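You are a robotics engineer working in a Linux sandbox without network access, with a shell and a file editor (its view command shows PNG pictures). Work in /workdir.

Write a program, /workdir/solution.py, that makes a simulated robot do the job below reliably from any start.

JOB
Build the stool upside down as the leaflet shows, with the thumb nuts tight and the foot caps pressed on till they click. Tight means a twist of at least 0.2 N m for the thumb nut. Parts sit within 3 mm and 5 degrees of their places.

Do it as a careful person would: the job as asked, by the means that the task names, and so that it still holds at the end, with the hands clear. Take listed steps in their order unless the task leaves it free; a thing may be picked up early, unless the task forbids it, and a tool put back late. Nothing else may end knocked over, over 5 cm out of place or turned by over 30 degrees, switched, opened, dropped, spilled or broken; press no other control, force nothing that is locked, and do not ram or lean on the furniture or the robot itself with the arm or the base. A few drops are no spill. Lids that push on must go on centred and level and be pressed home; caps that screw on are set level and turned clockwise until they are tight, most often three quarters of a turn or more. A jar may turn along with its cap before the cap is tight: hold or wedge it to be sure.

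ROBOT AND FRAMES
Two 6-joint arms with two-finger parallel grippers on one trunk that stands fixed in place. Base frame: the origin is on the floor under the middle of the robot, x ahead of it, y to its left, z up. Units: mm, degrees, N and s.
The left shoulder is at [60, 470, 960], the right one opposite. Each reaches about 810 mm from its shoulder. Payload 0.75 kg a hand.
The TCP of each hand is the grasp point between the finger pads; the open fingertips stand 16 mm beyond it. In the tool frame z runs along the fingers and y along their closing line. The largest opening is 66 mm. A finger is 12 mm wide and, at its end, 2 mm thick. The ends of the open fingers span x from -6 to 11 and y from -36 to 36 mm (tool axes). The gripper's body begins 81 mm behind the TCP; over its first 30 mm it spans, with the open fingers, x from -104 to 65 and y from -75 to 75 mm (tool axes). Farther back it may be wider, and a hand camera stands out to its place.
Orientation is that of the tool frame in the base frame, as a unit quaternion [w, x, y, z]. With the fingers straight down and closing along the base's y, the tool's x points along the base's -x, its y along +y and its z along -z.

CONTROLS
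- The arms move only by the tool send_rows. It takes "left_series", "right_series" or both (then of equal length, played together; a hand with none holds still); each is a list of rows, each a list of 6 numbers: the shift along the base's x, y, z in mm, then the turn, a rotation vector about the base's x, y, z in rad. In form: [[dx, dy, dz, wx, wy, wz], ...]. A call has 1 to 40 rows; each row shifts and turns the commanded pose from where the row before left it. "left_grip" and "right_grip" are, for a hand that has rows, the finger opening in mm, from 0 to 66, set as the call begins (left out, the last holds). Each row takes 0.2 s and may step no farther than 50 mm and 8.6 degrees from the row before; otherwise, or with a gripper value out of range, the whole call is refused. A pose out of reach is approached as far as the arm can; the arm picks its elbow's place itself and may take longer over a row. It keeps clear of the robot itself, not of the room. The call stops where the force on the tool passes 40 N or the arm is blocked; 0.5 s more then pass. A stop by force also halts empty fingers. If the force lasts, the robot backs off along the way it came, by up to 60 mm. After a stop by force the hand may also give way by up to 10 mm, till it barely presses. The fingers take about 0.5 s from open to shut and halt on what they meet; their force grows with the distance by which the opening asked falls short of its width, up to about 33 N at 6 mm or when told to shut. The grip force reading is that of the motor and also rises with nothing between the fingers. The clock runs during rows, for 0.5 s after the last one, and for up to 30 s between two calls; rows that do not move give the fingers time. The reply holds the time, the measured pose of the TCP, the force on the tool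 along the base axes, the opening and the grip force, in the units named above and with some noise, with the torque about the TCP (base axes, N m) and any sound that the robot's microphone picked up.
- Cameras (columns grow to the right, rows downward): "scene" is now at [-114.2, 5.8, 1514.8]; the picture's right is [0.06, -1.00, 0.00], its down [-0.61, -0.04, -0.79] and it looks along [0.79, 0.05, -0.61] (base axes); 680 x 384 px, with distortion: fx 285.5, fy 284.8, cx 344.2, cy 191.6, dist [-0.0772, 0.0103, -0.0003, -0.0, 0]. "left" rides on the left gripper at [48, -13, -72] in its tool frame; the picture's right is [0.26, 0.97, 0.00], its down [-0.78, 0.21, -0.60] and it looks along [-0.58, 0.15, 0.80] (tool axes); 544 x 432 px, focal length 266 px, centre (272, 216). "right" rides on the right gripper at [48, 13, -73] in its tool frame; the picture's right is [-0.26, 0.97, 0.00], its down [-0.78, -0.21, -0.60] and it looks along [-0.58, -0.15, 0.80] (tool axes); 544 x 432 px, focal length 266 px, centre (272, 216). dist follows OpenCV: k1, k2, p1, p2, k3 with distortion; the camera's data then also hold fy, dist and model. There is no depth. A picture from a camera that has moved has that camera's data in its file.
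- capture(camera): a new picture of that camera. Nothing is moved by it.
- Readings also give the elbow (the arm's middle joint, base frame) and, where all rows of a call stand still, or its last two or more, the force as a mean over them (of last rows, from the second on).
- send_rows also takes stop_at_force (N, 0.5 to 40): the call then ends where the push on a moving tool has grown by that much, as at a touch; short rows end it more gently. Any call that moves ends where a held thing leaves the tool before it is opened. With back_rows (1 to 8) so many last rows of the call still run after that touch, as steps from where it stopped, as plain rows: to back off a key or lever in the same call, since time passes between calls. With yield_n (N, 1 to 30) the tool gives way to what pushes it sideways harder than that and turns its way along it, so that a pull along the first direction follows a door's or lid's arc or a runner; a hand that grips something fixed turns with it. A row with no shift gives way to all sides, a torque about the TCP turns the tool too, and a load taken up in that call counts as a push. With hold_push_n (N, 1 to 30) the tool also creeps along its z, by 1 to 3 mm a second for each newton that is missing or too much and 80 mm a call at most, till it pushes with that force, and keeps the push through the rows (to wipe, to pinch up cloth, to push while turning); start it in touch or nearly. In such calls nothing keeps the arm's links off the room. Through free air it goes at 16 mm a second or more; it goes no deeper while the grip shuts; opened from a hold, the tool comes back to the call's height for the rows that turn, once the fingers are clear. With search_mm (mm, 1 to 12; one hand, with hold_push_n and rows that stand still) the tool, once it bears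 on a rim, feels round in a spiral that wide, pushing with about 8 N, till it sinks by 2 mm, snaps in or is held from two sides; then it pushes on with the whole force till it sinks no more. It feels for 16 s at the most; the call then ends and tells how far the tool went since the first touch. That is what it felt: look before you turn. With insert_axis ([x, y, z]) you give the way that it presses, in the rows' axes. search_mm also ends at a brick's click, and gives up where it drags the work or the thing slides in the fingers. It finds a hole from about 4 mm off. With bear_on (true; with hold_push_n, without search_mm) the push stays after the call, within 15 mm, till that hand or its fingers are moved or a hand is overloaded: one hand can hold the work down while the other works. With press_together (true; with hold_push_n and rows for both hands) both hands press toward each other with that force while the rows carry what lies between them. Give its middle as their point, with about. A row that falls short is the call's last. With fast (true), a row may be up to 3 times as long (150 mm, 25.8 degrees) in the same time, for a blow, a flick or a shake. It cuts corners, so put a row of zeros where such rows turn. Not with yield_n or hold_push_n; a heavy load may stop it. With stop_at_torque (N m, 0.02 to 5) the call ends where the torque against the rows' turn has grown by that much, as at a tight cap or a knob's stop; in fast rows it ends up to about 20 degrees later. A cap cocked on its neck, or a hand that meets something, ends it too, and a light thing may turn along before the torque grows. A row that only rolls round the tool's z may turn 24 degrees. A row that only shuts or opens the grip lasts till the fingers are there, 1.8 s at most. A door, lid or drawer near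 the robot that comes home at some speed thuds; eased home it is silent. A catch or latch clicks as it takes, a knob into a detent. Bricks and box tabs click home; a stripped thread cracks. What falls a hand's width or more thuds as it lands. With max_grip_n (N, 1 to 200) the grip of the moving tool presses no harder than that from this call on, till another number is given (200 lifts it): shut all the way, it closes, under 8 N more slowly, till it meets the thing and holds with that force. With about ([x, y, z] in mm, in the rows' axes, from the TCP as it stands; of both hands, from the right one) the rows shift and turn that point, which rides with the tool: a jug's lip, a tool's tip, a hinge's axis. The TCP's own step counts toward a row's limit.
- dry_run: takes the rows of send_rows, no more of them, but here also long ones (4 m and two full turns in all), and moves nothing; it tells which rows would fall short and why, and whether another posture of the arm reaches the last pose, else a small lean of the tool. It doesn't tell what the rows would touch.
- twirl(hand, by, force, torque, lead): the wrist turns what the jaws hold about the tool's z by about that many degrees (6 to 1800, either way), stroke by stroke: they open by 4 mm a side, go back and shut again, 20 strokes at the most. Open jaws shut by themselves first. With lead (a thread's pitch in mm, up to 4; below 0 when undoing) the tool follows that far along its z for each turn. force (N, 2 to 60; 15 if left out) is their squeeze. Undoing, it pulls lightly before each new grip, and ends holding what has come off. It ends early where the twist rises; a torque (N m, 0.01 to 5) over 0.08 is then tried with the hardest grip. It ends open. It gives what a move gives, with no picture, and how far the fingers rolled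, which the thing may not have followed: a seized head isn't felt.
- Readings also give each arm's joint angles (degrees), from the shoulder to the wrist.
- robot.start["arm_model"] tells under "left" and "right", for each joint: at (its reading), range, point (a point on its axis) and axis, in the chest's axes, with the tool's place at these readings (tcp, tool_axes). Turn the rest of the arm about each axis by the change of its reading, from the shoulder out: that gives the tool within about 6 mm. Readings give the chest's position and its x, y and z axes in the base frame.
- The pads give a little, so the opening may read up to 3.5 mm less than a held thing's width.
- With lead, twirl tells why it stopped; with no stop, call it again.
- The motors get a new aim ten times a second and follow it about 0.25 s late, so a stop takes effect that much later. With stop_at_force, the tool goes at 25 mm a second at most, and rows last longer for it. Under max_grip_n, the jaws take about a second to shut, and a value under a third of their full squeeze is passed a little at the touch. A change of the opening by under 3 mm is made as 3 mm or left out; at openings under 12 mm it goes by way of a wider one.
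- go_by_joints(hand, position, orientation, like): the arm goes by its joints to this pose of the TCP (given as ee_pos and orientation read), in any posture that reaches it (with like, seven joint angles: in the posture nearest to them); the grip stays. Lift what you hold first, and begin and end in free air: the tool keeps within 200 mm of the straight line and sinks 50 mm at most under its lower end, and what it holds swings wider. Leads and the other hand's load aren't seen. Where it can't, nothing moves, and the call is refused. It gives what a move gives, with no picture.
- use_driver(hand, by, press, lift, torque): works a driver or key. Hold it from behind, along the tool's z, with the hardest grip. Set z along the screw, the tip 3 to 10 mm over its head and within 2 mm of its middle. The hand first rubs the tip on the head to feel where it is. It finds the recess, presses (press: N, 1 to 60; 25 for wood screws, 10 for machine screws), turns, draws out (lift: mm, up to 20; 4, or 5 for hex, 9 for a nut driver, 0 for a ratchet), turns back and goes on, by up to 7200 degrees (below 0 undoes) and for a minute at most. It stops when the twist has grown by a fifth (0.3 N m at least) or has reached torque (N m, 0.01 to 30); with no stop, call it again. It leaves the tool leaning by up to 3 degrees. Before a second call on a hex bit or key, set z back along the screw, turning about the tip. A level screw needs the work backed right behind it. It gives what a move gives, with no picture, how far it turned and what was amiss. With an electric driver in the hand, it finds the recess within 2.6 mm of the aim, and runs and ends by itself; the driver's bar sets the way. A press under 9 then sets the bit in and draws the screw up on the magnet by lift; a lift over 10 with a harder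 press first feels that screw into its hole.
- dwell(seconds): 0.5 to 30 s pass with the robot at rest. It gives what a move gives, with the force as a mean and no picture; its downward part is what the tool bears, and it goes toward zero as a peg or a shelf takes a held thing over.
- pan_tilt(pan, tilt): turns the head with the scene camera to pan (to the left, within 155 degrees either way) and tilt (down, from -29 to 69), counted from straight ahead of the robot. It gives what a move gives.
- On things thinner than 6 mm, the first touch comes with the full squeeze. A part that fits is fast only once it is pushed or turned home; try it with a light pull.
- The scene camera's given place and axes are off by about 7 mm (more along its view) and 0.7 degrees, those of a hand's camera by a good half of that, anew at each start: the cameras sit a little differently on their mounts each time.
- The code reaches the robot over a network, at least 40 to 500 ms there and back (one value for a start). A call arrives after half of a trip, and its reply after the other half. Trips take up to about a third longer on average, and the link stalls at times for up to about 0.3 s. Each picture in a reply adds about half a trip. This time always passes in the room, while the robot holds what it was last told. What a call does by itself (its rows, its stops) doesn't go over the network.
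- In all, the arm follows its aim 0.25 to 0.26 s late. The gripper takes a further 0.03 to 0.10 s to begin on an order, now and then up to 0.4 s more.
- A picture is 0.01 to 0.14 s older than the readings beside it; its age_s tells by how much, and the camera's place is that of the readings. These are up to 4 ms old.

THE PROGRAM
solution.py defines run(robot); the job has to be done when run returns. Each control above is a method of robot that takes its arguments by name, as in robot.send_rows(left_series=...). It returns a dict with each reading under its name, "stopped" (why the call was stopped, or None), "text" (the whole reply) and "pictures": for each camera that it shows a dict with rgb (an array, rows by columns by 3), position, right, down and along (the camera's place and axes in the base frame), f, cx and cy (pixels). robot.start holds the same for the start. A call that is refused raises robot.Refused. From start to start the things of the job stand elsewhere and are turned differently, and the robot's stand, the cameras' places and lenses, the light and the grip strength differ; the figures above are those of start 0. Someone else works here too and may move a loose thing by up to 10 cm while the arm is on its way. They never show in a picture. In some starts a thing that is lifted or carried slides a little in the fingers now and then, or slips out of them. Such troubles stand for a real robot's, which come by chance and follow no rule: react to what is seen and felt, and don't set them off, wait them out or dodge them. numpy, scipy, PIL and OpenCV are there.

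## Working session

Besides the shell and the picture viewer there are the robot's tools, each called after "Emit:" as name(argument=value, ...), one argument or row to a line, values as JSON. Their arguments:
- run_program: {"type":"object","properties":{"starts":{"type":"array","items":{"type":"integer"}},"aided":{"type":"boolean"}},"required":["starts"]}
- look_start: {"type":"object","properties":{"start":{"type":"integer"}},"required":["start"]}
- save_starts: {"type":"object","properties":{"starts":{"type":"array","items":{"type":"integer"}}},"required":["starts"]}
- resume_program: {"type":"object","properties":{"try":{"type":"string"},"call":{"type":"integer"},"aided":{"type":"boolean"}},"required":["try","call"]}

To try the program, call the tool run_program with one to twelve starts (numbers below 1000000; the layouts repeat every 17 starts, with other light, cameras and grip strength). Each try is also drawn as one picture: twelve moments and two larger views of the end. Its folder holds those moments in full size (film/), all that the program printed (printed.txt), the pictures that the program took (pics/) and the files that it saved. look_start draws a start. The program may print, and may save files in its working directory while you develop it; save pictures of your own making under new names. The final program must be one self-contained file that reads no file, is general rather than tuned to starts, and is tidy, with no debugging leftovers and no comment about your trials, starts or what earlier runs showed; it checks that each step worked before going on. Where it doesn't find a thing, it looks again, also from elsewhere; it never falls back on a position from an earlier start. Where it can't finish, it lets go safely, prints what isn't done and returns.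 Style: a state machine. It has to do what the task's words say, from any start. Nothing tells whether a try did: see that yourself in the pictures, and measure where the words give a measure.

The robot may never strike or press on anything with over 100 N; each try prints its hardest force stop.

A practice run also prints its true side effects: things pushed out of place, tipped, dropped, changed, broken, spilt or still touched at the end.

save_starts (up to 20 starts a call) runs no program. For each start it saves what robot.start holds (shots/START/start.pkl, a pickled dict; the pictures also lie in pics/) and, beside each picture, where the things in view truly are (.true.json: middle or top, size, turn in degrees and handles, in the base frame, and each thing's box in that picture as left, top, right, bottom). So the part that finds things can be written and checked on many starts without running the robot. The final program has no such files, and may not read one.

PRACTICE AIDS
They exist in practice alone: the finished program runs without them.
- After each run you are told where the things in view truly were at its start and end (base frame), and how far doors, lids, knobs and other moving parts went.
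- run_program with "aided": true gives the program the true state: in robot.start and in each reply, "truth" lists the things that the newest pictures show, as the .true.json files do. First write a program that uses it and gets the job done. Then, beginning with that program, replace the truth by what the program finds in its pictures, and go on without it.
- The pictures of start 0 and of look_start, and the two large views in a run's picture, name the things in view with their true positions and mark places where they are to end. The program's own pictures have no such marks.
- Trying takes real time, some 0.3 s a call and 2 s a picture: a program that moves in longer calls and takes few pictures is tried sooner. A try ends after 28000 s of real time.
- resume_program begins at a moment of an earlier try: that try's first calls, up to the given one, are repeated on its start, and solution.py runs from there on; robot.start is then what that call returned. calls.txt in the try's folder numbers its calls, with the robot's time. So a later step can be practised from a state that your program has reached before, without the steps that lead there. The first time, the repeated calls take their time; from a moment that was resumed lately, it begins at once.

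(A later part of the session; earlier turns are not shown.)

```bash
cd /workdir && cat src/a_geom.py src/b_pic.py src/c_fit.py src/d_kin.py src/e_parts.py
```

```text
import enum
import itertools
import math

import cv2
import numpy as np
from scipy import linalg, ndimage, optimize
from scipy.spatial.transform import Rotation

X, Y, Z = np.eye(3)
TABLE_Z = 740.0


# ---------------------------------------------------------------- geometry

def unit(v):
    return v / np.maximum(np.linalg.norm(v, axis=-1, keepdims=True), 1e-12)


def turn(vector):
    return Rotation.from_rotvec(vector).as_matrix()


def turn_of(matrix):
    return Rotation.from_matrix(matrix).as_rotvec()


def spin(axis, degrees):
    return turn(unit(np.asarray(axis, float)) * np.radians(degrees))


def wrap(degrees, period=360.0):
    return (degrees + period / 2) % period - period / 2


def heading(v):
    return np.degrees(np.arctan2(v[1], v[0]))


def sigmoid(x):
    return 0.5 + 0.5 * np.tanh(x / 2)


class Pose:
    """A rigid placement: axes as the columns of r, origin at t."""

    def __init__(self, r=None, t=(0, 0, 0)):
        self.r = np.eye(3) if r is None else np.array(r, float)
        self.t = np.array(t, float)

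    @staticmethod
    def flat(x, y, z, yaw=0.0):
        return Pose(spin(Z, yaw), (x, y, z))

    def __mul__(self, other):
        return Pose(self.r @ other.r, self.r @ other.t + self.t)

    def __call__(self, points):
        return np.asarray(points, float) @ self.r.T + self.t

    @property
    def inv(self):
        return Pose(self.r.T, -self.r.T @ self.t)

    @property
    def yaw(self):
        return heading(self.r[:, 0])

    @property
    def lean(self):
        return np.degrees(np.arccos(np.clip(self.r[2, 2], -1, 1)))

    def shifted(self, shift):
        return Pose(self.r, self.t + shift)

    def nudged(self, twist):
        """Shifted and turned about its own origin, along the parent's axes."""
        return Pose(turn(twist[3:]) @ self.r, self.t + twist[:3])

    def minus(self, other):
        return np.r_[self.t - other.t, turn_of(self.r @ other.r.T)]


# ---------------------------------------------------------------- shapes

def circle(radius, centre=(0, 0), sides=32):
    a = np.arange(sides) * 2 * np.pi / sides
    return np.c_[np.cos(a), np.sin(a)] * radius * (1 + 3.3 / sides ** 2) + centre


def oblong(x0, x1, y0, y1):
    return np.array([[x0, y0], [x1, y0], [x1, y1], [x0, y1]], float)


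def rounded_square(half, radius, steps=5):
    corners = []
    for k in range(4):
        a = np.radians(90 * k + np.linspace(0, 90, steps))
        centre = (half - radius) * np.sign([np.cos(a[1]), np.sin(a[1])])
        corners.append(centre + radius * np.c_[np.cos(a), np.sin(a)])
    return np.vstack(corners)


class Solid:
    """A convex solid made of like outlines stacked along z."""

    def __init__(self, levels, paint, creases=False):
        self.paint = paint
        v = np.array([np.c_[ring, np.full(len(ring), z)] for ring, z in levels])
        m, n, _ = v.shape
        ahead = np.roll(v, -1, axis=1)
        sides = unit(np.cross(ahead[:-1] - v[:-1], v[1:] - v[:-1])).reshape(-1, 3)
        self.normals = np.vstack([sides, -Z, Z])
        self.offsets = np.r_[np.sum(sides * v[:-1].reshape(-1, 3), 1), -v[0, 0, 2], v[-1, 0, 2]]
        face = np.arange((m - 1) * n).reshape(m - 1, n)
        below = np.vstack([np.full(n, face.size), face])
        above = np.vstack([face, np.full(n, face.size + 1)])
        self.starts = np.vstack([v.reshape(-1, 3), v[:-1].reshape(-1, 3)])
        self.ends = np.vstack([ahead.reshape(-1, 3), v[1:].reshape(-1, 3)])
        self.left = np.r_[below.ravel(), np.roll(face, 1, axis=1).ravel()]
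        self.right = np.r_[above.ravel(), face.ravel()]
        bend = np.sum(self.normals[self.left] * self.normals[self.right], 1)
        self.sharp = (bend < 0.5) & creases
        self.corners = v.reshape(-1, 3)
        self.centre = self.corners.mean(0)
        self.radius = np.linalg.norm(self.corners - self.centre, axis=1).max()

    def edges(self, eye):
        """Edges that face the eye: their numbers, and whether each is an outline."""
        facing = self.normals @ eye > self.offsets
        outline = facing[self.left] != facing[self.right]
        index = np.flatnonzero(outline | (self.sharp & facing[self.left]))
        return index, outline[index]

    def hides(self, points, eye, grow=-0.15):
        """Which of the points it hides from the eye."""
        rays = eye - points
        along = np.clip(np.sum((self.centre - points) * rays, 1) / np.sum(rays ** 2, 1), 0, 1)
        gap = np.linalg.norm(points + along[:, None] * rays - self.centre, axis=1)
        near = np.flatnonzero(gap < self.radius + abs(grow))
        room = self.offsets + grow - points[near] @ self.normals.T
        rate = rays[near] @ self.normals.T
        cut = room / np.where(abs(rate) < 1e-9, 1e-9, rate)
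        first = np.where(rate <= -1e-9, cut, 0).max(1, initial=0)
        last = np.where(rate > -1e-9, cut, 1).min(1, initial=1)
        hidden = np.zeros(len(points), bool)
        hidden[near] = first < last
        return hidden


class Hole:
    """The upper rim of a hole."""

    def __init__(self, centre, radius, paint):
        self.paint = paint
        self.centre = np.array(centre, float)
        self.starts = np.c_[circle(radius, centre[:2]), np.full(32, centre[2])]
        self.ends = np.roll(self.starts, -1, axis=0)

    def edges(self, eye):
        count = len(self.starts) if eye[2] > self.centre[2] else 0
        return np.arange(count), np.zeros(count, bool)


def turned(profile, paint, centre=(0, 0), sides=32, creases=False):
    return Solid([(circle(r, centre, sides), z) for r, z in profile], paint, creases)


def prism(outline, z0, z1, paint, creases=True):
    return Solid([(outline, z0), (outline, z1)], paint, creases)


# ---------------------------------------------------------------- pictures

TABLE_CHROMA = np.array([-0.17, -0.10])


class Picture:
    """A pinhole picture, with the likelihood of each material at each pixel."""

    def __init__(self, data, cast=None):
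        self.f = float(data["f"])
        self.centre = np.array([data["cx"], data["cy"]]) - 0.5
        axes = np.array([data["right"], data["down"], data["along"]], float).T
        self.given = Pose(Rotation.from_matrix(axes).as_matrix(), data["position"])
        self.pose = self.given
        rgb = np.asarray(data["rgb"])
        self.size = np.array(rgb.shape[1::-1])
        if data.get("dist") is not None:
            lens = np.array([[self.f, 0, self.centre[0]], [0, data.get("fy", self.f), self.centre[1]], [0, 0, 1]])
            ideal = lens.copy()
            ideal[1, 1] = self.f
            rgb = cv2.undistort(rgb, lens, np.asarray(data["dist"], float), None, ideal)
        self.rgb = rgb.astype(np.float32)
        self.smooth = cv2.GaussianBlur(self.rgb, (0, 0), 0.6)
        self.blocked = np.zeros(rgb.shape[:2], np.uint8)
        self._sort_colours(cast)

    def _sort_colours(self, cast):
        soft = cv2.GaussianBlur(self.rgb, (0, 0), 0.9) + 4
        chroma = np.log(soft[..., [0, 2]] / soft[..., 1:2])
        self.grey = soft.mean(2)
        guess = TABLE_CHROMA + ((0.0, -0.09) if cast is None else cast)
        lit = (self.grey > 45) & (chroma[..., 0] < guess[0] + 0.09)
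        greens = chroma[lit & (np.linalg.norm(chroma - guess, axis=2) < 0.17)]
        self.cast = guess - TABLE_CHROMA
        if len(greens) > 4000:
            guess = np.median(greens, 0)
            self.cast = np.median(greens[np.linalg.norm(greens - guess, axis=1) < 0.07], 0) - TABLE_CHROMA
        red, blue = np.moveaxis(chroma - self.cast.astype(np.float32), 2, 0)
        green = sigmoid((-red - 0.075) / 0.02)
        wood = sigmoid((red - 0.10) / 0.025) * sigmoid((red + 0.52 * blue) / 0.018)
        gold = sigmoid((-blue - 0.17) / 0.03) * sigmoid((red + 0.03) / 0.025) * (1 - wood)
        neutral = np.clip(1 - green - wood - gold, 0, 1)
        self.level = float(np.percentile(self.grey[green > 0.5], 70)) if np.sum(green > 0.5) > 4000 else 110.0
        self.paint = {"green": green, "wood": wood, "gold": gold, "steel": neutral,
                      "black": (1 - green) * sigmoid((0.62 * self.level - self.grey) / 6) * (1 - wood * (self.grey > 30)),
                      "dark": -np.log(self.grey) / 1.2}

    def project(self, points, pose=None):
        seen = (pose or self.pose).inv(points)
        return seen[..., :2] / np.maximum(seen[..., 2:], 1e-3) * self.f + self.centre

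    def rays(self, pixels):
        flat = (np.asarray(pixels, float) - self.centre) / self.f
        return np.concatenate([flat, np.ones_like(flat[..., :1])], -1) @ self.pose.r.T

    def on_level(self, pixels, z):
        rays = self.rays(pixels)
        return self.pose.t + rays * ((z - self.pose.t[2]) / np.minimum(rays[..., 2:], -1e-3))

    def shows(self, pixels, margin=3):
        inside = np.all((pixels > margin) & (pixels < self.size - 1 - margin), -1)
        return inside & (read_at(self.blocked, pixels) == 0)

    def block(self, corners, margin=2):
        """Marks what a convex thing with these corners covers."""
        seen = self.pose.inv(corners)
        if np.sum(seen[:, 2] > 5) < 3:
            return
        seen[:, 2] = np.maximum(seen[:, 2], 5)
        hull = cv2.convexHull(np.clip(self.project(self.pose(seen)), -2e4, 2e4).round().astype(np.int32))
        cv2.fillConvexPoly(self.blocked, hull, 1)
        cv2.polylines(self.blocked, [hull], True, 1, 2 * margin + 1)

    def seek(self, pixels, normals, outline, paint, reach):
        """How far along each normal the edge lies, and how far that is to be trusted."""
        steps = np.arange(-reach - 4, reach + 4.01, 0.5)
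        line = pixels[:, None] + steps[None, :, None] * normals[:, None]
        across = normals[:, None, ::-1] * (0.9, -0.9)
        colour = sum(read_at(self.smooth, line + k * across) for k in (-1, 0, 1)) / 3
        slope = np.linalg.norm(np.gradient(colour, 0.5, axis=1), axis=2)
        strength = slope / np.sqrt(colour.mean(2) + 20)
        inner = np.cumsum(read_at(self.paint[paint], line), 1)
        drop = np.zeros_like(inner)
        drop[:, 6:-6] = (2 * inner[:, 6:-6] - inner[:, :-12] - inner[:, 12:]) / 6
        peak = (slope >= np.roll(slope, 1, 1)) & (slope > np.roll(slope, -1, 1)) & (abs(steps) <= reach)
        clear = strength / (strength + 0.8)
        merit = np.where(outline[:, None], np.clip(drop - 0.12, 0, 0.6) / 0.6 * np.sqrt(clear), 0.7 * clear * (strength > 0.3))
        merit = merit * peak * (1 - 0.5 * (steps / reach) ** 2)
        best = np.clip(merit.argmax(1), 2, len(steps) - 3)
        rows = np.arange(len(pixels))
        before, top, after = (slope[rows, best + k] for k in (-2, 0, 2))
        shift = steps[best] + np.clip(0.5 * (after - before) / np.maximum(2 * top - before - after, 1e-6), -0.5, 0.5)
        usable = self.shows(pixels + normals * shift[:, None])
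        return shift, merit[rows, best] * usable


def read_at(image, pixels):
    flat = np.asarray(pixels, np.float32).reshape(-1, 2)
    count = len(flat)
    padded = np.zeros((count // 1024 + 1, 1024, 2), np.float32)
    padded.reshape(-1, 2)[:count] = flat
    values = cv2.remap(image, padded, None, cv2.INTER_LINEAR, borderMode=cv2.BORDER_REPLICATE)
    return values.reshape((-1,) + image.shape[2:])[:count].reshape(np.shape(pixels)[:-1] + image.shape[2:])


# ---------------------------------------------------------------- fitting shapes to pictures

class Edges:
    """Points on a shape's edges, each with the line in a picture on which it was found."""

    def __init__(self, picture, shape, pose, reach, screens=(), step=3.0):
        eye = pose.inv(picture.pose.t)
        found = [self._sample(part, eye, picture.f / step) for part in shape]
        self.part = np.concatenate([np.full(len(f[0]), k) for k, f in enumerate(found)])
        self.edge, self.along, self.points, tangents, self.outline = (np.concatenate(c) for c in zip(*found))
        world = pose(self.points)
        self.pixels = picture.project(world)
        keep = picture.shows(self.pixels) & (picture.pose.inv(world)[:, 2] > 15)
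        for other, place in [(shape, pose), *screens]:
            index = np.flatnonzero(keep)
            local, other_eye = place.inv(world[index]), place.inv(picture.pose.t)
            for part in other:
                if isinstance(part, Solid):
                    keep[index[part.hides(local, other_eye)]] = False
        ahead = picture.project(pose(self.points + 0.05 * tangents))
        normals = unit((ahead - self.pixels)[:, ::-1] * (1, -1))
        inward = np.array([part.centre for part in shape])[self.part] - self.points
        inward = picture.project(pose(self.points + 0.05 * unit(inward))) - self.pixels
        self.normals = normals * -np.sign(np.sum(normals * inward, 1))[:, None]
        self.shift, self.weight = np.zeros((2, len(world)))
        self._keep(keep)
        paints = np.array([part.paint for part in shape])[self.part]
        for paint in np.unique(paints):
            k = paints == paint
            self.shift[k], self.weight[k] = picture.seek(self.pixels[k], self.normals[k], self.outline[k], paint, reach)
        self.expected = len(self.points)
        self._keep(self.weight > 0.05)
        self.pixels = self.pixels + self.normals * self.shift[:, None]

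    @staticmethod
    def _sample(part, eye, density):
        index, outline = part.edges(eye)
        a, b = part.starts[index], part.ends[index]
        length = np.minimum(np.linalg.norm(unit(a - eye) - unit(b - eye), axis=1) * density, 60)
        ends = np.cumsum(length)
        total = length.sum()
        count = max(int(total), min(int(2.5 * total), 20))
        marks = (np.arange(count) + 0.5) * total / max(count, 1)
        k = np.searchsorted(ends, marks)
        along = 1 - (ends[k] - marks) / length[k]
        return index[k], along, a[k] + along[:, None] * (b - a)[k], unit(b - a)[k], outline[k]

    def _keep(self, keep):
        for name in ("part", "edge", "along", "points", "outline", "pixels", "normals", "shift", "weight"):
            setattr(self, name, getattr(self, name)[keep])

    def misfit(self, picture, pose, camera=None):
        return np.sum((picture.project(pose(self.points), camera) - self.pixels) * self.normals, 1)

    def support(self, picture, pose):
        """The share of the edges in view that the picture bears out."""
        return np.sum((abs(self.misfit(picture, pose)) < 1.0) & (self.weight > 0.2)) / max(self.expected, 1)

    def equations(self, picture, pose, scale):
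        """Normal equations for a shift and turn of the shape; a common thickening of its outline is left free."""
        world = pose(self.points)
        seen = picture.pose.inv(world)
        slope = np.c_[self.normals, -np.sum(self.normals * seen[:, :2], 1) / seen[:, 2]] * picture.f / seen[:, 2:]
        slope = slope @ picture.pose.r.T
        rows = np.c_[slope, np.cross(world - pose.t, slope), self.outline]
        misfit = self.misfit(picture, pose)
        weight = self.weight / (1 + (misfit / scale) ** 2) / (0.6 * max(scale, 0.5)) ** 2
        weight *= (1 + len(weight) / 12) ** -0.6
        normal, pull = rows.T @ (rows * weight[:, None]), rows.T @ (weight * misfit)
        share = normal[:6, 6] / (normal[6, 6] + 0.25 ** -2)
        return normal[:6, :6] - np.outer(share, normal[6, :6]), pull[:6] - share * pull[6]


# ---------------------------------------------------------------- the arm's links

SIDES = {"left": 1, "right": -1}
UPPER_ARM, FOREARM, HAND = np.array([59.55, 0, 300.0]), 300.0, 199.72
TOOL_AXES = np.array([-Z, Y, X]).T
DOWN = np.diag([-1.0, 1.0, -1.0])
JOINT_LOW = np.array([-175, -104, 2, -175, -105, -175.0])
JOINT_HIGH = np.array([175, 70, 178, 175, 126, 175.0])


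def about(axis, degrees):
    """A turn about the x (0), y (1) or z (2) axis."""
    c, s = math.cos(math.radians(degrees)), math.sin(math.radians(degrees))
    if axis == 0:
        return np.array([[1, 0, 0], [0, c, -s], [0, s, c]])
    if axis == 1:
        return np.array([[c, 0, s], [0, 1, 0], [-s, 0, c]])
    return np.array([[c, -s, 0], [s, c, 0], [0, 0, 1]])


class Links:
    """Where the links of an arm lie. Both arms count their angles like the right one's waist."""

    def __init__(self, shoulder, q):
        waist = about(2, q[0])
        self.elbow = shoulder + waist @ about(1, q[1]) @ UPPER_ARM
        fore = waist @ about(1, q[1] + q[2] - 90)
        self.wrist = self.elbow + FOREARM * fore[:, 0]
        hand = fore @ about(0, q[3]) @ about(1, q[4])
        self.tool = Pose(hand @ about(0, q[5]) @ TOOL_AXES, self.wrist + HAND * hand[:, 0])
        self.axes = np.array([Z, waist[:, 1], waist[:, 1], fore[:, 0], hand[:, 1], hand[:, 0]])
        self.pivots = np.array([shoulder, shoulder, self.elbow, self.wrist, self.wrist, self.wrist])

    def rates(self, point):
        """The shift of a point on the hand and its turn, for each degree of each joint."""
        return np.radians(np.c_[np.cross(self.axes, point - self.pivots), self.axes].T)

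    def loads(self):
        """The torque of the arm's own weight on each joint, in N m."""
        centres = [0.3 * self.pivots[0] + 0.7 * self.elbow, 0.37 * self.elbow + 0.63 * self.wrist,
                   self.tool((-10, 0, -122))]
        moments = [np.cross(c - self.pivots, -Z) * weight for c, weight in zip(centres, (7.8e-3, 7.4e-3, 7e-3))]
        moments[0][2:] = 0
        moments[1][3:] = 0
        return np.sum(sum(moments) * self.axes, 1)


def solve_joints(shoulder, tool, near=None):
    """The angles that give this pose, elbow up; None where the wrist is out of reach."""
    d = tool.t - HAND * tool.r[:, 2] - shoulder
    span, upper = np.linalg.norm(d), np.linalg.norm(UPPER_ARM)
    if not 100 < span < upper + FOREARM - 0.5:
        return None
    rise = math.degrees(math.asin(d[2] / span))
    kink = math.degrees(math.atan2(UPPER_ARM[0], UPPER_ARM[2]))
    at_shoulder = math.degrees(math.acos((upper ** 2 + span ** 2 - FOREARM ** 2) / (2 * upper * span)))
    at_wrist = math.degrees(math.acos((FOREARM ** 2 + span ** 2 - upper ** 2) / (2 * FOREARM * span)))
    q1, q2, pitch = heading(d), 90 - kink - rise - at_shoulder, at_wrist - rise
    m = (about(2, q1) @ about(1, pitch)).T @ tool.r @ TOOL_AXES.T
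    q4, q5, q6 = np.degrees([math.atan2(m[1, 0], -m[2, 0]), math.acos(np.clip(m[0, 0], -1, 1)), math.atan2(m[0, 1], m[0, 2])])
    q = np.array([q1, q2, pitch + 90 - q2, q4, q5, q6])
    if near is not None:
        options = [q, q * (1, 1, 1, 1, -1, 1) + (0, 0, 0, 180, 0, 180)]
        q = min((near + wrap(o - near) for o in options), key=lambda o: np.abs(o - near).sum())
    return q


# ---------------------------------------------------------------- the parts

SEAT_HALF, SEAT_TOP, STUD_TOP, STUD_AT, POST_AT = 150.0, 22.0, 42.0, 70.0, 125.0
POST_TOP, PLATE_TOP, STRAP_TOP, WASHER_TOP, NUT_TOP, CAP_TOP = 178.0, 3.0, 5.0, 2.0, 17.0, 24.0
PLATE_HOLE = np.array([55.0, 55.0, 0.0])
CORNERS = [(1, 1), (-1, 1), (-1, -1), (1, -1)]


def seat_shape():
    levels = [(2, 0), (0, 2), (0, SEAT_TOP - 2), (2, SEAT_TOP)]
    shape = [Solid([(rounded_square(SEAT_HALF - inset, 12 - inset), z) for inset, z in levels], "wood")]
    for corner in np.array(CORNERS):
        shape.append(turned([(3, SEAT_TOP), (3, STUD_TOP - 0.8), (2.2, STUD_TOP)], "steel", corner * STUD_AT, 16))
    for corner, place in itertools.product(np.array(CORNERS), ((125, 49), (49, 125))):
        shape.append(turned([(2, SEAT_TOP), (2, 29), (0.8, 31)], "steel", corner * place, 8))
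    return shape


def leg_shape():
    plate = np.array([[8, 8], [82, 8], [82, 66], [66, 82], [8, 82]], float)
    return [prism(rounded_square(8, 1.2, 2), 0, POST_TOP, "gold"),
            prism(oblong(8, 88, -7.8, 7.8), 0, 15.8, "gold"), prism(oblong(-7.8, 7.8, 8, 88), 0, 15.8, "gold"),
            prism(plate, 0, PLATE_TOP, "gold"), Hole(PLATE_HOLE + PLATE_TOP * Z, 3.4, "gold"),
            Hole((76, 0, 16), 2.3, "gold"), Hole((0, 76, 16), 2.3, "gold")]


SHAPES = {
    "seat": seat_shape(),
    "leg": leg_shape(),
    "strap": [prism(oblong(-85, 85, -12, 12), 0, STRAP_TOP, "black", False),
              *(Hole((x, 0, STRAP_TOP), 4.4, "black") for x in (-STUD_AT, STUD_AT))],
    "washer": [turned([(10, 0), (10, WASHER_TOP)], "steel"), Hole((0, 0, WASHER_TOP), 3.5, "steel")],
    "nut": [turned([(13, 7), (13, NUT_TOP - 1), (12, NUT_TOP)], "black"), turned([(7, 0), (7, 7)], "black"),
            Hole((0, 0, NUT_TOP), 3.4, "black")],
    "cap": [Solid([(oblong(-w, w, -w, w), z) for w, z in ((11, 0), (11, CAP_TOP - 1), (10, CAP_TOP))], "black")],
}
```

```bash
cd /workdir && cat src/f_belief.py src/g_arm.py src/h_cell.py
```

```text
# ---------------------------------------------------------------- what is known, and how well

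def spread(shift, tilt, yaw=None):
    """Standard deviations of a pose, from mm along its three axes and degrees."""
    return np.r_[np.broadcast_to(shift, 3), np.radians([tilt, tilt, tilt if yaw is None else yaw])]


def carried(pose_r, lever):
    """Maps a shift and turn in the given axes to the shift and turn of a point at the end of the lever."""
    rates = np.zeros((6, 6))
    rates[:3, :3] = rates[3:, 3:] = pose_r
    rates[:3, 3:] = np.cross(pose_r.T, lever).T
    return rates


class Belief:
    """A Kalman filter over the errors of the arms and the poses of the things."""

    def __init__(self):
        self.cov = np.zeros((0, 0))
        self.members = []

    def add(self, member, sigmas):
        count = len(self.cov)
        member.block = np.arange(count, count + len(sigmas))
        self.cov = np.pad(self.cov, (0, len(sigmas)))
        self.members.append(member)
        self.fade(member.block, sigmas)

    def fade(self, block, sigmas, kept=0.0):
        """Forgets all but a share of what was learnt about these entries."""
        self.cov[block] *= kept
        self.cov[:, block] *= kept
        self.cov[block, block] += (1 - kept ** 2) * np.square(sigmas)

    def loosen(self, thing, sigmas, pivot=None, kept=1.0):
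        """Allows for the thing having shifted and turned about a point, both in the frame of what bears it."""
        lever = carried(np.eye(3), np.zeros(3) if pivot is None else thing.pose.t - pivot)
        self.fade(thing.block, 0, kept)
        self.cov[np.ix_(thing.block, thing.block)] += lever @ np.diag(np.square(sigmas)) @ lever.T

    def hand_over(self, thing, bearer, pose, sigmas, pivot=None):
        thing.bearer, thing.pose = bearer, pose
        self.loosen(thing, sigmas, pivot, 0.0)

    def correct(self, change):
        for member in self.members:
            member.correct(change[member.block])

    def between(self, thing, camera):
        """How the thing moves in the camera's view with each entry."""
        origin = thing.place.t
        return thing.rates(origin, len(self.cov)) - camera.rates(origin, len(self.cov))

    def blur(self, thing, camera, picture, cov):
        """By how many pixels the thing may be off in the picture."""
        rates = self.between(thing, camera)
        place, local = thing.place, rates @ cov @ rates.T
        points = place(np.vstack([part.starts[::max(len(part.starts) // 6, 1)] for part in thing.shape[:4]]))
        points = points[picture.shows(picture.project(points), -150)]
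        worst = 0.0
        for point in points:
            lever = carried(np.eye(3), point - place.t)[:3]
            worst = max(worst, np.sqrt(np.trace(lever @ local @ lever.T) / 2) / max(np.linalg.norm(point - picture.pose.t), 60))
        return worst * picture.f

    def fit(self, picture, camera, things, screens, hints=None):
        """Fits the things to the picture and learns from those that it bears out. Returns their support."""
        support = {}
        while things:
            total, cov, found = self._converge(picture, camera, things, screens, hints or {})
            support.update({t: e.support(picture, t.place) for t, e in found.items() if e.expected >= 12})
            doubted = [t for t in things if t in support and support[t] < t.least_support]
            if not doubted:
                self.cov = (cov + cov.T) / 2
                break
            self.correct(-total)
            picture.pose = camera.place
            things = [t for t in things if t not in doubted]
        return support

    def _converge(self, picture, camera, things, screens, hints):
        total, cov = np.zeros(len(self.cov)), self.cov
        widest = {t: 26.0 for t in things}
        for stage in range(7):
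            reach = {t: float(np.clip(round(2.5 * self.blur(t, camera, picture, cov) + 1.5), 2 + (stage == 0), widest[t])) for t in things}
            if stage:
                reach = {t: max(reach[t], round(0.35 * widest[t])) for t in things}
            widest = {t: max(2.0, round(0.7 * reach[t])) for t in things}
            found = {}
            for t in things:
                others = [(s.shape, s.place) for s in screens if s is not t]
                found[t] = Edges(picture, t.shape, hints.get(t, t.place) if stage == 0 else t.place, reach[t], others)
            used = [t for t in things if found[t].expected >= 12 and len(found[t].points) >= 5]
            if not used:
                break
            for step in range(3):
                rates = np.vstack([self.between(t, camera) for t in used])
                scales = [200 if stage + step == 0 and t in hints else reach[t] * (0.4, 0.28, 0.22)[step] for t in used]
                normals, pulls = zip(*(found[t].equations(picture, t.place, s) for t, s in zip(used, scales)))
                normal, lead = linalg.block_diag(*normals), self.cov @ rates.T
                gain = np.linalg.solve(np.eye(len(rates)) + rates @ lead @ normal, lead.T).T
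                change = gain @ (normal @ rates @ total - np.concatenate(pulls))
                self.correct(change - total)
                total, picture.pose = change, camera.place
            cov = self.cov - gain @ normal @ lead.T
            if max(reach.values()) <= 2:
                break
        return total, cov, found


class Thing:
    """Something with a pose relative to what bears it: the table, the seat or a hand."""

    def __init__(self, kind, pose, bearer=None):
        self.kind, self.pose, self.bearer = kind, pose, bearer
        self.shape = SHAPES.get(kind, [])
        self.least_support = 0.3

    @property
    def place(self):
        return self.bearer.place * self.pose if self.bearer else self.pose

    def correct(self, change):
        self.pose = self.pose.nudged(change)

    def rates(self, point, size):
        rates = self.bearer.rates(point, size) if self.bearer else np.zeros((6, size))
        rates[:, self.block] += carried(self.bearer.place.r if self.bearer else np.eye(3), point - self.place.t)
        return rates


# ---------------------------------------------------------------- an arm with its hand and camera

GRIP = np.array([3.0, 0.0, 14.0])
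FINGER_EDGES = [((8.13, 2.34, 16), (17.41, 22.43, -30), 0.5, 16), ((8, 0, 16.3), (-1, 0, 16.3), 0.85, 6),
                ((-1.79, 0, 16), (-25.75, 6.71, -50), 0.95, 20)]
FINGER_HULLS = [np.array([(8.2, 0, 16.3), (-1.9, 0, 16.3), (8.2, 2.3, 16.3), (-1.9, 2.3, 16.3), (-30, 7.9, -62), (-19, 34, -62),
                          (17.4, 22.4, -30), (21, 3.8, -21), (20, 8, -62), (20, 34, -62)]),
                np.array([(x, y, z) for x, z in ((20, -38), (26, -41), (30, -46), (32, -52), (29, -66), (0, -66)) for y in (7, 25)])]
OFFSETS, BASE, FLEX, WRIST, LOCAL = slice(0, 6), slice(6, 12), slice(12, 18), slice(18, 24), slice(24, 30)
LOCAL_SPREAD = spread(0.6, 0.12)
USUAL_LOADS = np.array([0, 6.5, 3.4, 0, 0.15, 0])
STIFFNESS = np.array([1.7, 3.0, 4.5, 1.0, 1.5, 0.5])
SHIFT_GRID = np.array(list(itertools.product(range(-4, 5), repeat=3)))


def quaternion_pose(position, q):
    return Pose(Rotation.from_quat([q[1], q[2], q[3], q[0]]).as_matrix(), position)


class Arm:
    """Knows where the hand truly is from the readings, and makes up for the friction of the joints."""

    def __init__(self, name, start, belief):
        self.name, self.side, self.belief = name, SIDES[name], belief
        self.shoulder = np.array([60.0, 470.0 * self.side, 960.0])
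        self.signs = np.array([-self.side, 1, 1, -self.side, 1, -self.side])
        self.errors = np.zeros(30)
        belief.add(self, np.r_[1.8, 1.2, 1.2, 4, 3, 5, spread(2.5, 0.2, 0.01), 0, 0.15, 0.3, 1.5, 1.5, 0, spread(0.8, 0.2), LOCAL_SPREAD])
        self.q = None
        self.read(start)
        self.aim = self.q.copy()
        self.bias, self.ripple = np.zeros((2, 6))
        self.load, self.load_at = 0.0, GRIP
        picture = Picture(start["pictures"][name])
        self.cast = picture.cast
        self.given_mount = quaternion_pose(start[name + "_ee_pos"], start[name + "_orientation"]).inv * picture.given
        self.camera = Thing("camera", self.given_mount, self)
        belief.add(self.camera, np.zeros(6))
        self.held = None

    # readings

    def read(self, reply):
        told = np.array(reply[self.name + "_joint angles"])[[0, 1, 3, 4, 5, 6]] * self.signs
        self.width, self.squeeze = reply[self.name + "_gripper_width"], reply[self.name + "_gripper_force"]
        self.force = np.array(reply[self.name + "_wrist_force"])
        self.note(quaternion_pose(reply[self.name + "_ee_pos"], reply[self.name + "_orientation"]), told, 0.04)

    def note(self, tool, told, sigma):
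        """Takes the joint angles from a reading of the tool's pose and a coarser one of their own."""
        links = Links(self.shoulder, told)
        scale = 1 / spread(0.06, 0.035)
        rows = np.vstack([links.rates(links.tool.t) * scale[:, None], np.eye(6) / sigma])
        q = told + np.linalg.lstsq(rows, np.r_[tool.minus(links.tool) * scale, np.zeros(6)], rcond=None)[0]
        if self.q is not None:
            kept = math.exp(-np.linalg.norm((q - self.q) * (1, 1, 0.7, 0.5, 0.5, 0.3)) / 20)
            self.belief.fade(self.block[LOCAL], LOCAL_SPREAD, kept)
            self.errors[LOCAL] *= kept
        self.q = q
        self.correct(0)

    # the true pose

    def correct(self, change):
        if np.any(change) or np.isscalar(change):
            self.errors += change
            self.place = self.true_pose(self.q)

    def true_links(self, q):
        loads = Links(self.shoulder, q).loads() - USUAL_LOADS
        return Links(self.shoulder, q + self.errors[OFFSETS] + self.errors[FLEX] * loads), loads

    def true_pose(self, q):
        base = Pose(None, self.shoulder).nudged(self.errors[BASE]) * Pose(None, -self.shoulder)
        return (base * self.true_links(q)[0].tool * Pose().nudged(self.errors[WRIST])).nudged(self.errors[LOCAL])

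    def rates(self, point, size):
        links, loads = self.true_links(self.q)
        joints, lever = links.rates(point), point - self.place.t
        rates = np.zeros((6, size))
        rates[:, self.block] = np.c_[joints, carried(np.eye(3), point - self.shoulder), joints * loads,
                                     carried(self.place.r, lever), carried(np.eye(3), lever)]
        return rates

    def joints_for(self, tool, near, exact=True):
        """The readings at which the tool truly has this pose; None if it is out of reach."""
        offsets = self.errors[OFFSETS]
        goal = tool
        for _ in range(3 if exact else 1):
            q = solve_joints(self.shoulder, goal, None if near is None else near + offsets)
            if q is None:
                return None
            near = q - offsets
            if exact:
                goal = goal.nudged(tool.minus(self.true_pose(near)))
        return near

    # the camera

    def finger_points(self):
        points, tangents = [], []
        for side, (a, b, share, count) in itertools.product((1, -1), FINGER_EDGES):
            a, b = ((np.array(p) + (0, self.width / 2, 0)) * (1, side, 1) for p in (a, b))
            points.append(a + (b - a) * np.linspace(0.06, share, count)[:, None])
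            tangents.append(np.tile(unit(b - a), (count, 1)))
        return np.vstack(points), np.vstack(tangents)

    def find_mount(self, picture):
        """Finds where the camera sits on the hand from the outline of the fingers. Returns how well that fits."""
        points, tangents = self.finger_points()
        inner = np.c_[np.full(len(points), 5.0), np.sign(points[:, 1]) * (self.width / 2 + 4), np.minimum(points[:, 2], 10) - 3]

        def outline(mount):
            pixels = picture.project(points, mount)
            normals = unit((picture.project(points + 0.01 * tangents, mount) - pixels)[:, ::-1] * (1, -1))
            return pixels, normals * -np.sign(np.sum(normals * (picture.project(inner, mount) - pixels), 1))[:, None]

        pixels, normals = outline(self.given_mount)
        shown = picture.shows(pixels, 10)
        shifts = np.array(list(itertools.product(np.arange(-14.0, 15), repeat=3)))
        tried = picture.project(points[shown] - shifts[:, None], self.given_mount)
        dark = cv2.GaussianBlur(picture.paint["dark"], (0, 0), 1.5)
        contrast = read_at(dark, tried - 2 * normals[shown]) - read_at(dark, tried + 2 * normals[shown])
        error = np.r_[shifts[np.argmax(np.clip(contrast, 0, 0.5).sum(1) - 0.01 * np.sum(shifts ** 2, 1))], 0, 0, 0]
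        for reach in (7, 4, 2.5):
            pixels, normals = outline(self.given_mount.nudged(error))
            shift, weight = picture.seek(pixels, normals, np.ones(len(pixels), bool), "dark", reach)
            pixels = pixels + normals * shift[:, None]

            def misfit(e):
                off = np.sum((picture.project(points, self.given_mount.nudged(e)) - pixels) * normals, 1)
                return np.r_[off * np.sqrt(weight) * 8 / reach, e / spread(6.0, 0.3)]

            error = optimize.least_squares(misfit, error, loss="soft_l1", x_scale=spread(1.0, 0.3)).x
        self.camera.pose = self.given_mount.nudged(error)
        return np.mean((abs(shift) < 1) & (weight > 0.2))

    def develop(self, data):
        """A picture from the hand's camera, placed where it truly was taken and with the fingers masked."""
        picture = Picture(data, self.cast)
        self.cast = picture.cast
        self.note(picture.given * self.given_mount.inv, self.q, 1.0)
        picture.pose = self.camera.place
        for hull, side in itertools.product(FINGER_HULLS, (1, -1)):
            picture.block(self.place((hull + (0, self.width / 2, 0)) * (1, side, 1)))
        return picture

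    # friction

    def band(self, q):
        """For each joint, where it comes to rest relative to its aim: the middle and half the width."""
        links = Links(self.shoulder, q)
        own = links.loads()[1]
        extra = np.sum(np.cross(links.tool(self.load_at) - links.pivots, -Z) * links.axes, 1) * self.load / 1000
        middle = np.array([0, 0.55 + 0.13 * own, 0.3, 0, 0, 0]) + extra / STIFFNESS + self.bias
        return middle, np.array([0.17, 0.3 + 0.125 * own, 0.4, 0.12, 0.2, 0.15]) + abs(extra) * (0, 0.125, 0.07, 0.1, 0.1, 0)

    def strain(self):
        """Where each joint stands relative to the middle of its band, and the band's half width."""
        middle, slack = self.band(self.q)
        return self.q - self.aim - middle - self.ripple, slack

    def pent_up(self, point):
        """How far this point would move if nothing held it."""
        rest, slack = self.strain()
        return Links(self.shoulder, self.q).rates(point)[:3] @ (np.clip(rest, -slack, slack) - rest)

    def aims_along(self, path):
        """Aims that take the joints through these angles."""
        rest, slack = self.strain()
        aims, before, push = [], self.q, -np.clip(rest / slack, -1, 1)
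        for q in path:
            moved = abs(q - before) > 0.3 * np.minimum(slack, 0.5)
            push = np.where(moved, np.sign(q - before), push)
            before = np.where(moved, q, before)
            middle, slack = self.band(q)
            aims.append(q - middle + push * slack)
        return aims

    def shift_for(self, point, wanted, scale):
        """The plain shift of the command that comes nearest to the wanted move of a point, and the move it gives."""
        links = Links(self.shoulder, self.q)
        rates, to_joints = links.rates(point), np.linalg.inv(links.rates(links.tool.t))[:, :3]
        rest, slack = self.strain()
        rest, best = np.clip(rest, -slack, slack), wanted[:3]
        for step in (1.6, 0.5, 0.15):
            shifts = best + step * SHIFT_GRID
            turns = shifts @ to_joints.T
            moves = (turns - np.clip(turns, rest - slack, rest + slack)) @ rates.T
            k = np.argmin(np.sum(((moves - wanted) / scale) ** 2, 1) + 0.01 * np.sum(shifts ** 2, 1))
            best = shifts[k]
        return best, moves[k]

    def learn(self, before, rate):
        """After a move through free air, a joint that was just moving stands at the edge of its band."""
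        rest, slack = self.strain()
        moving = abs(self.q - before) > 0.25 * np.minimum(slack, 0.6)
        miss = rest - np.where(moving, -np.sign(self.q - before) * slack, np.clip(rest, -slack, slack))
        lasting = rate * np.clip(miss, -0.8, 0.8)
        self.bias += lasting
        self.ripple += miss - lasting

    def rows(self, aims):
        """The rows that lead the command through these aims, cut up where a step is too long."""
        rows = []
        for aim in aims:
            for count in itertools.count(1):
                poses = [Links(self.shoulder, self.aim + (aim - self.aim) * k / count).tool for k in range(count + 1)]
                steps = np.array([b.minus(a) for a, b in zip(poses, poses[1:])])
                if np.all(np.linalg.norm(steps[:, :3], axis=1) < 49) and np.all(np.linalg.norm(steps[:, 3:], axis=1) < 0.148):
                    break
            rows += steps.tolist()
            self.aim = aim
        return rows


# ---------------------------------------------------------------- moving and looking


class Cell:
    """The robot and what it knows of the things on the table."""

    def __init__(self, robot):
        self.robot = robot
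        self.belief = Belief()
        self.table = Thing("table", Pose(None, (0, 0, TABLE_Z)))
        self.belief.add(self.table, spread((0, 0, 3), 0))
        self.arms = {name: Arm(name, robot.start, self.belief) for name in SIDES}
        self.things = []
        self.heard = ""

    def take_in(self, reply):
        for arm in self.arms.values():
            arm.read(reply)
        self.heard += reply["text"]
        return reply

    def aim_anew(self, arm, q=None):
        """Sets the arm's command outright, by default so that it rests where it is."""
        q = arm.q if q is None else q
        arm.aim = q - arm.band(q)[0]
        tool = Links(arm.shoulder, arm.aim).tool
        x, y, z, w = Rotation.from_matrix(tool.r).as_quat().tolist()
        self.take_in(self.robot.go_by_joints(hand=arm.name, position=tool.t.tolist(), orientation=[w, x, y, z],
                                             like=np.insert(arm.aim * arm.signs, 2, 0).tolist()))

    def send(self, arm, aims, grip=None, **options):
        """Leads the command through these aims. Returns why that was stopped, if it was."""
        rows = arm.rows(aims)
        if grip is not None:
            options[arm.name + "_grip"] = float(np.clip(grip, 0, 66))
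        for first in range(0, len(rows), 40):
            reply = self.take_in(self.robot.send_rows(**{arm.name + "_series": rows[first:first + 40]}, **options))
            if reply["stopped"]:
                return reply["stopped"]
        return None

    def follow(self, arm, path, grip=None, free=True):
        """Takes the joints through these angles, one set for each row."""
        aims = arm.aims_along(path)
        before = ([arm.q] + path)[max(len(path) - 3, 0)]
        arm.ripple[:] = 0
        stopped = self.send(arm, aims + aims[-1:], grip)
        dbg("  follow", arm.name[0], len(path), "miss", arm.q - path[-1], "F", arm.force, stopped or "")  #DBG
        if stopped:
            self.aim_anew(arm)
        elif free:
            arm.learn(before + arm.q - path[-1] if len(path) > 1 else before, 0.25)
        return stopped

    def nudge(self, arm, shift, free=True, rows=2):
        """Shifts the command without turning it, which the motors follow more finely."""
        before, tool = arm.q, Links(arm.shoulder, arm.aim).tool
        aims = [solve_joints(arm.shoulder, tool.shifted(shift * min((k + 1) / (rows - 1), 1)), arm.aim) for k in range(rows)]
        if any(aim is None for aim in aims):
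            return "out of reach"
        stopped = self.send(arm, aims)
        if stopped:
            self.aim_anew(arm)
        elif free:
            arm.learn(before, 0.0)
        return stopped

    def line(self, arm, goal, step=20.0, grip=None, free=True):
        """Moves the tool straight to this pose, easing in at the end."""
        start, q, path = arm.place, arm.q, []
        twist = goal.minus(start)
        count = int(1.5 * max(np.linalg.norm(twist[:3]) / step, np.linalg.norm(twist[3:]) * 250 / step)) + 1
        for share in np.sin(np.arange(1, count + 1) / count * np.pi / 2):
            q = arm.joints_for(start.nudged(twist * share), q)
            if q is None:
                return "out of reach"
            path.append(q)
        return self.follow(arm, path, grip, free)

    def steer(self, arm, frame, move, tolerance, free=True):
        """Makes a small move with a frame on the tool."""
        now = arm.place * frame
        shift, expected = arm.shift_for(now.t, move, tolerance)
        if not free or abs((expected - move) / tolerance).max() < 0.85:
            self.nudge(arm, shift, free)
            dbg("  nudge", D(move), "by", shift, "exp", D(expected), "got", D((arm.place * frame).minus(now)))  #DBG
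        else:
            rates = arm.true_links(arm.q)[0].rates(now.t) / tolerance[:, None]
            self.follow(arm, [arm.q + np.linalg.solve(rates.T @ rates + 0.5 * np.eye(6), rates.T @ (move / tolerance))])
            dbg("  joints", D(move), "got", D((arm.place * frame).minus(now)))  #DBG

    def settle(self, arm, frame, goal, tolerance, tries=6):
        """Brings a frame on the tool to its goal. Returns the miss, in tolerances."""
        for _ in range(tries):
            miss = goal.minus(arm.place * frame)
            if np.all(abs(miss) < tolerance):
                break
            self.steer(arm, frame, miss, tolerance)
        return abs(goal.minus(arm.place * frame) / tolerance).max()

    def grip(self, arm, width, **options):
        self.send(arm, [arm.aim] * 3, width, **options)

    def look(self, arm, things=None, hints=None):
        """Takes a picture with the hand's camera and fits things to it. Returns the picture and their support."""
        picture = arm.develop(self.robot.capture(camera=arm.name)["pictures"][arm.name])
        near = [t for t in self.things if np.linalg.norm(t.place.t - picture.pose.t) < 450]
        before = [arm.place] + [t.pose for t in near]  #DBG
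        support = self.belief.fit(picture, arm.camera, near if things is None else things, near, hints)
        dbg("  look", arm.name[0], arm.place.minus(before[0]) * [1, 1, 1, 57.3, 57.3, 57.3], " ".join("%s %.2f" % (t.kind, s) for t, s in support.items()))  #DBG
        dbg_look(self, picture, near, support)  #DBG
        return picture, support
```

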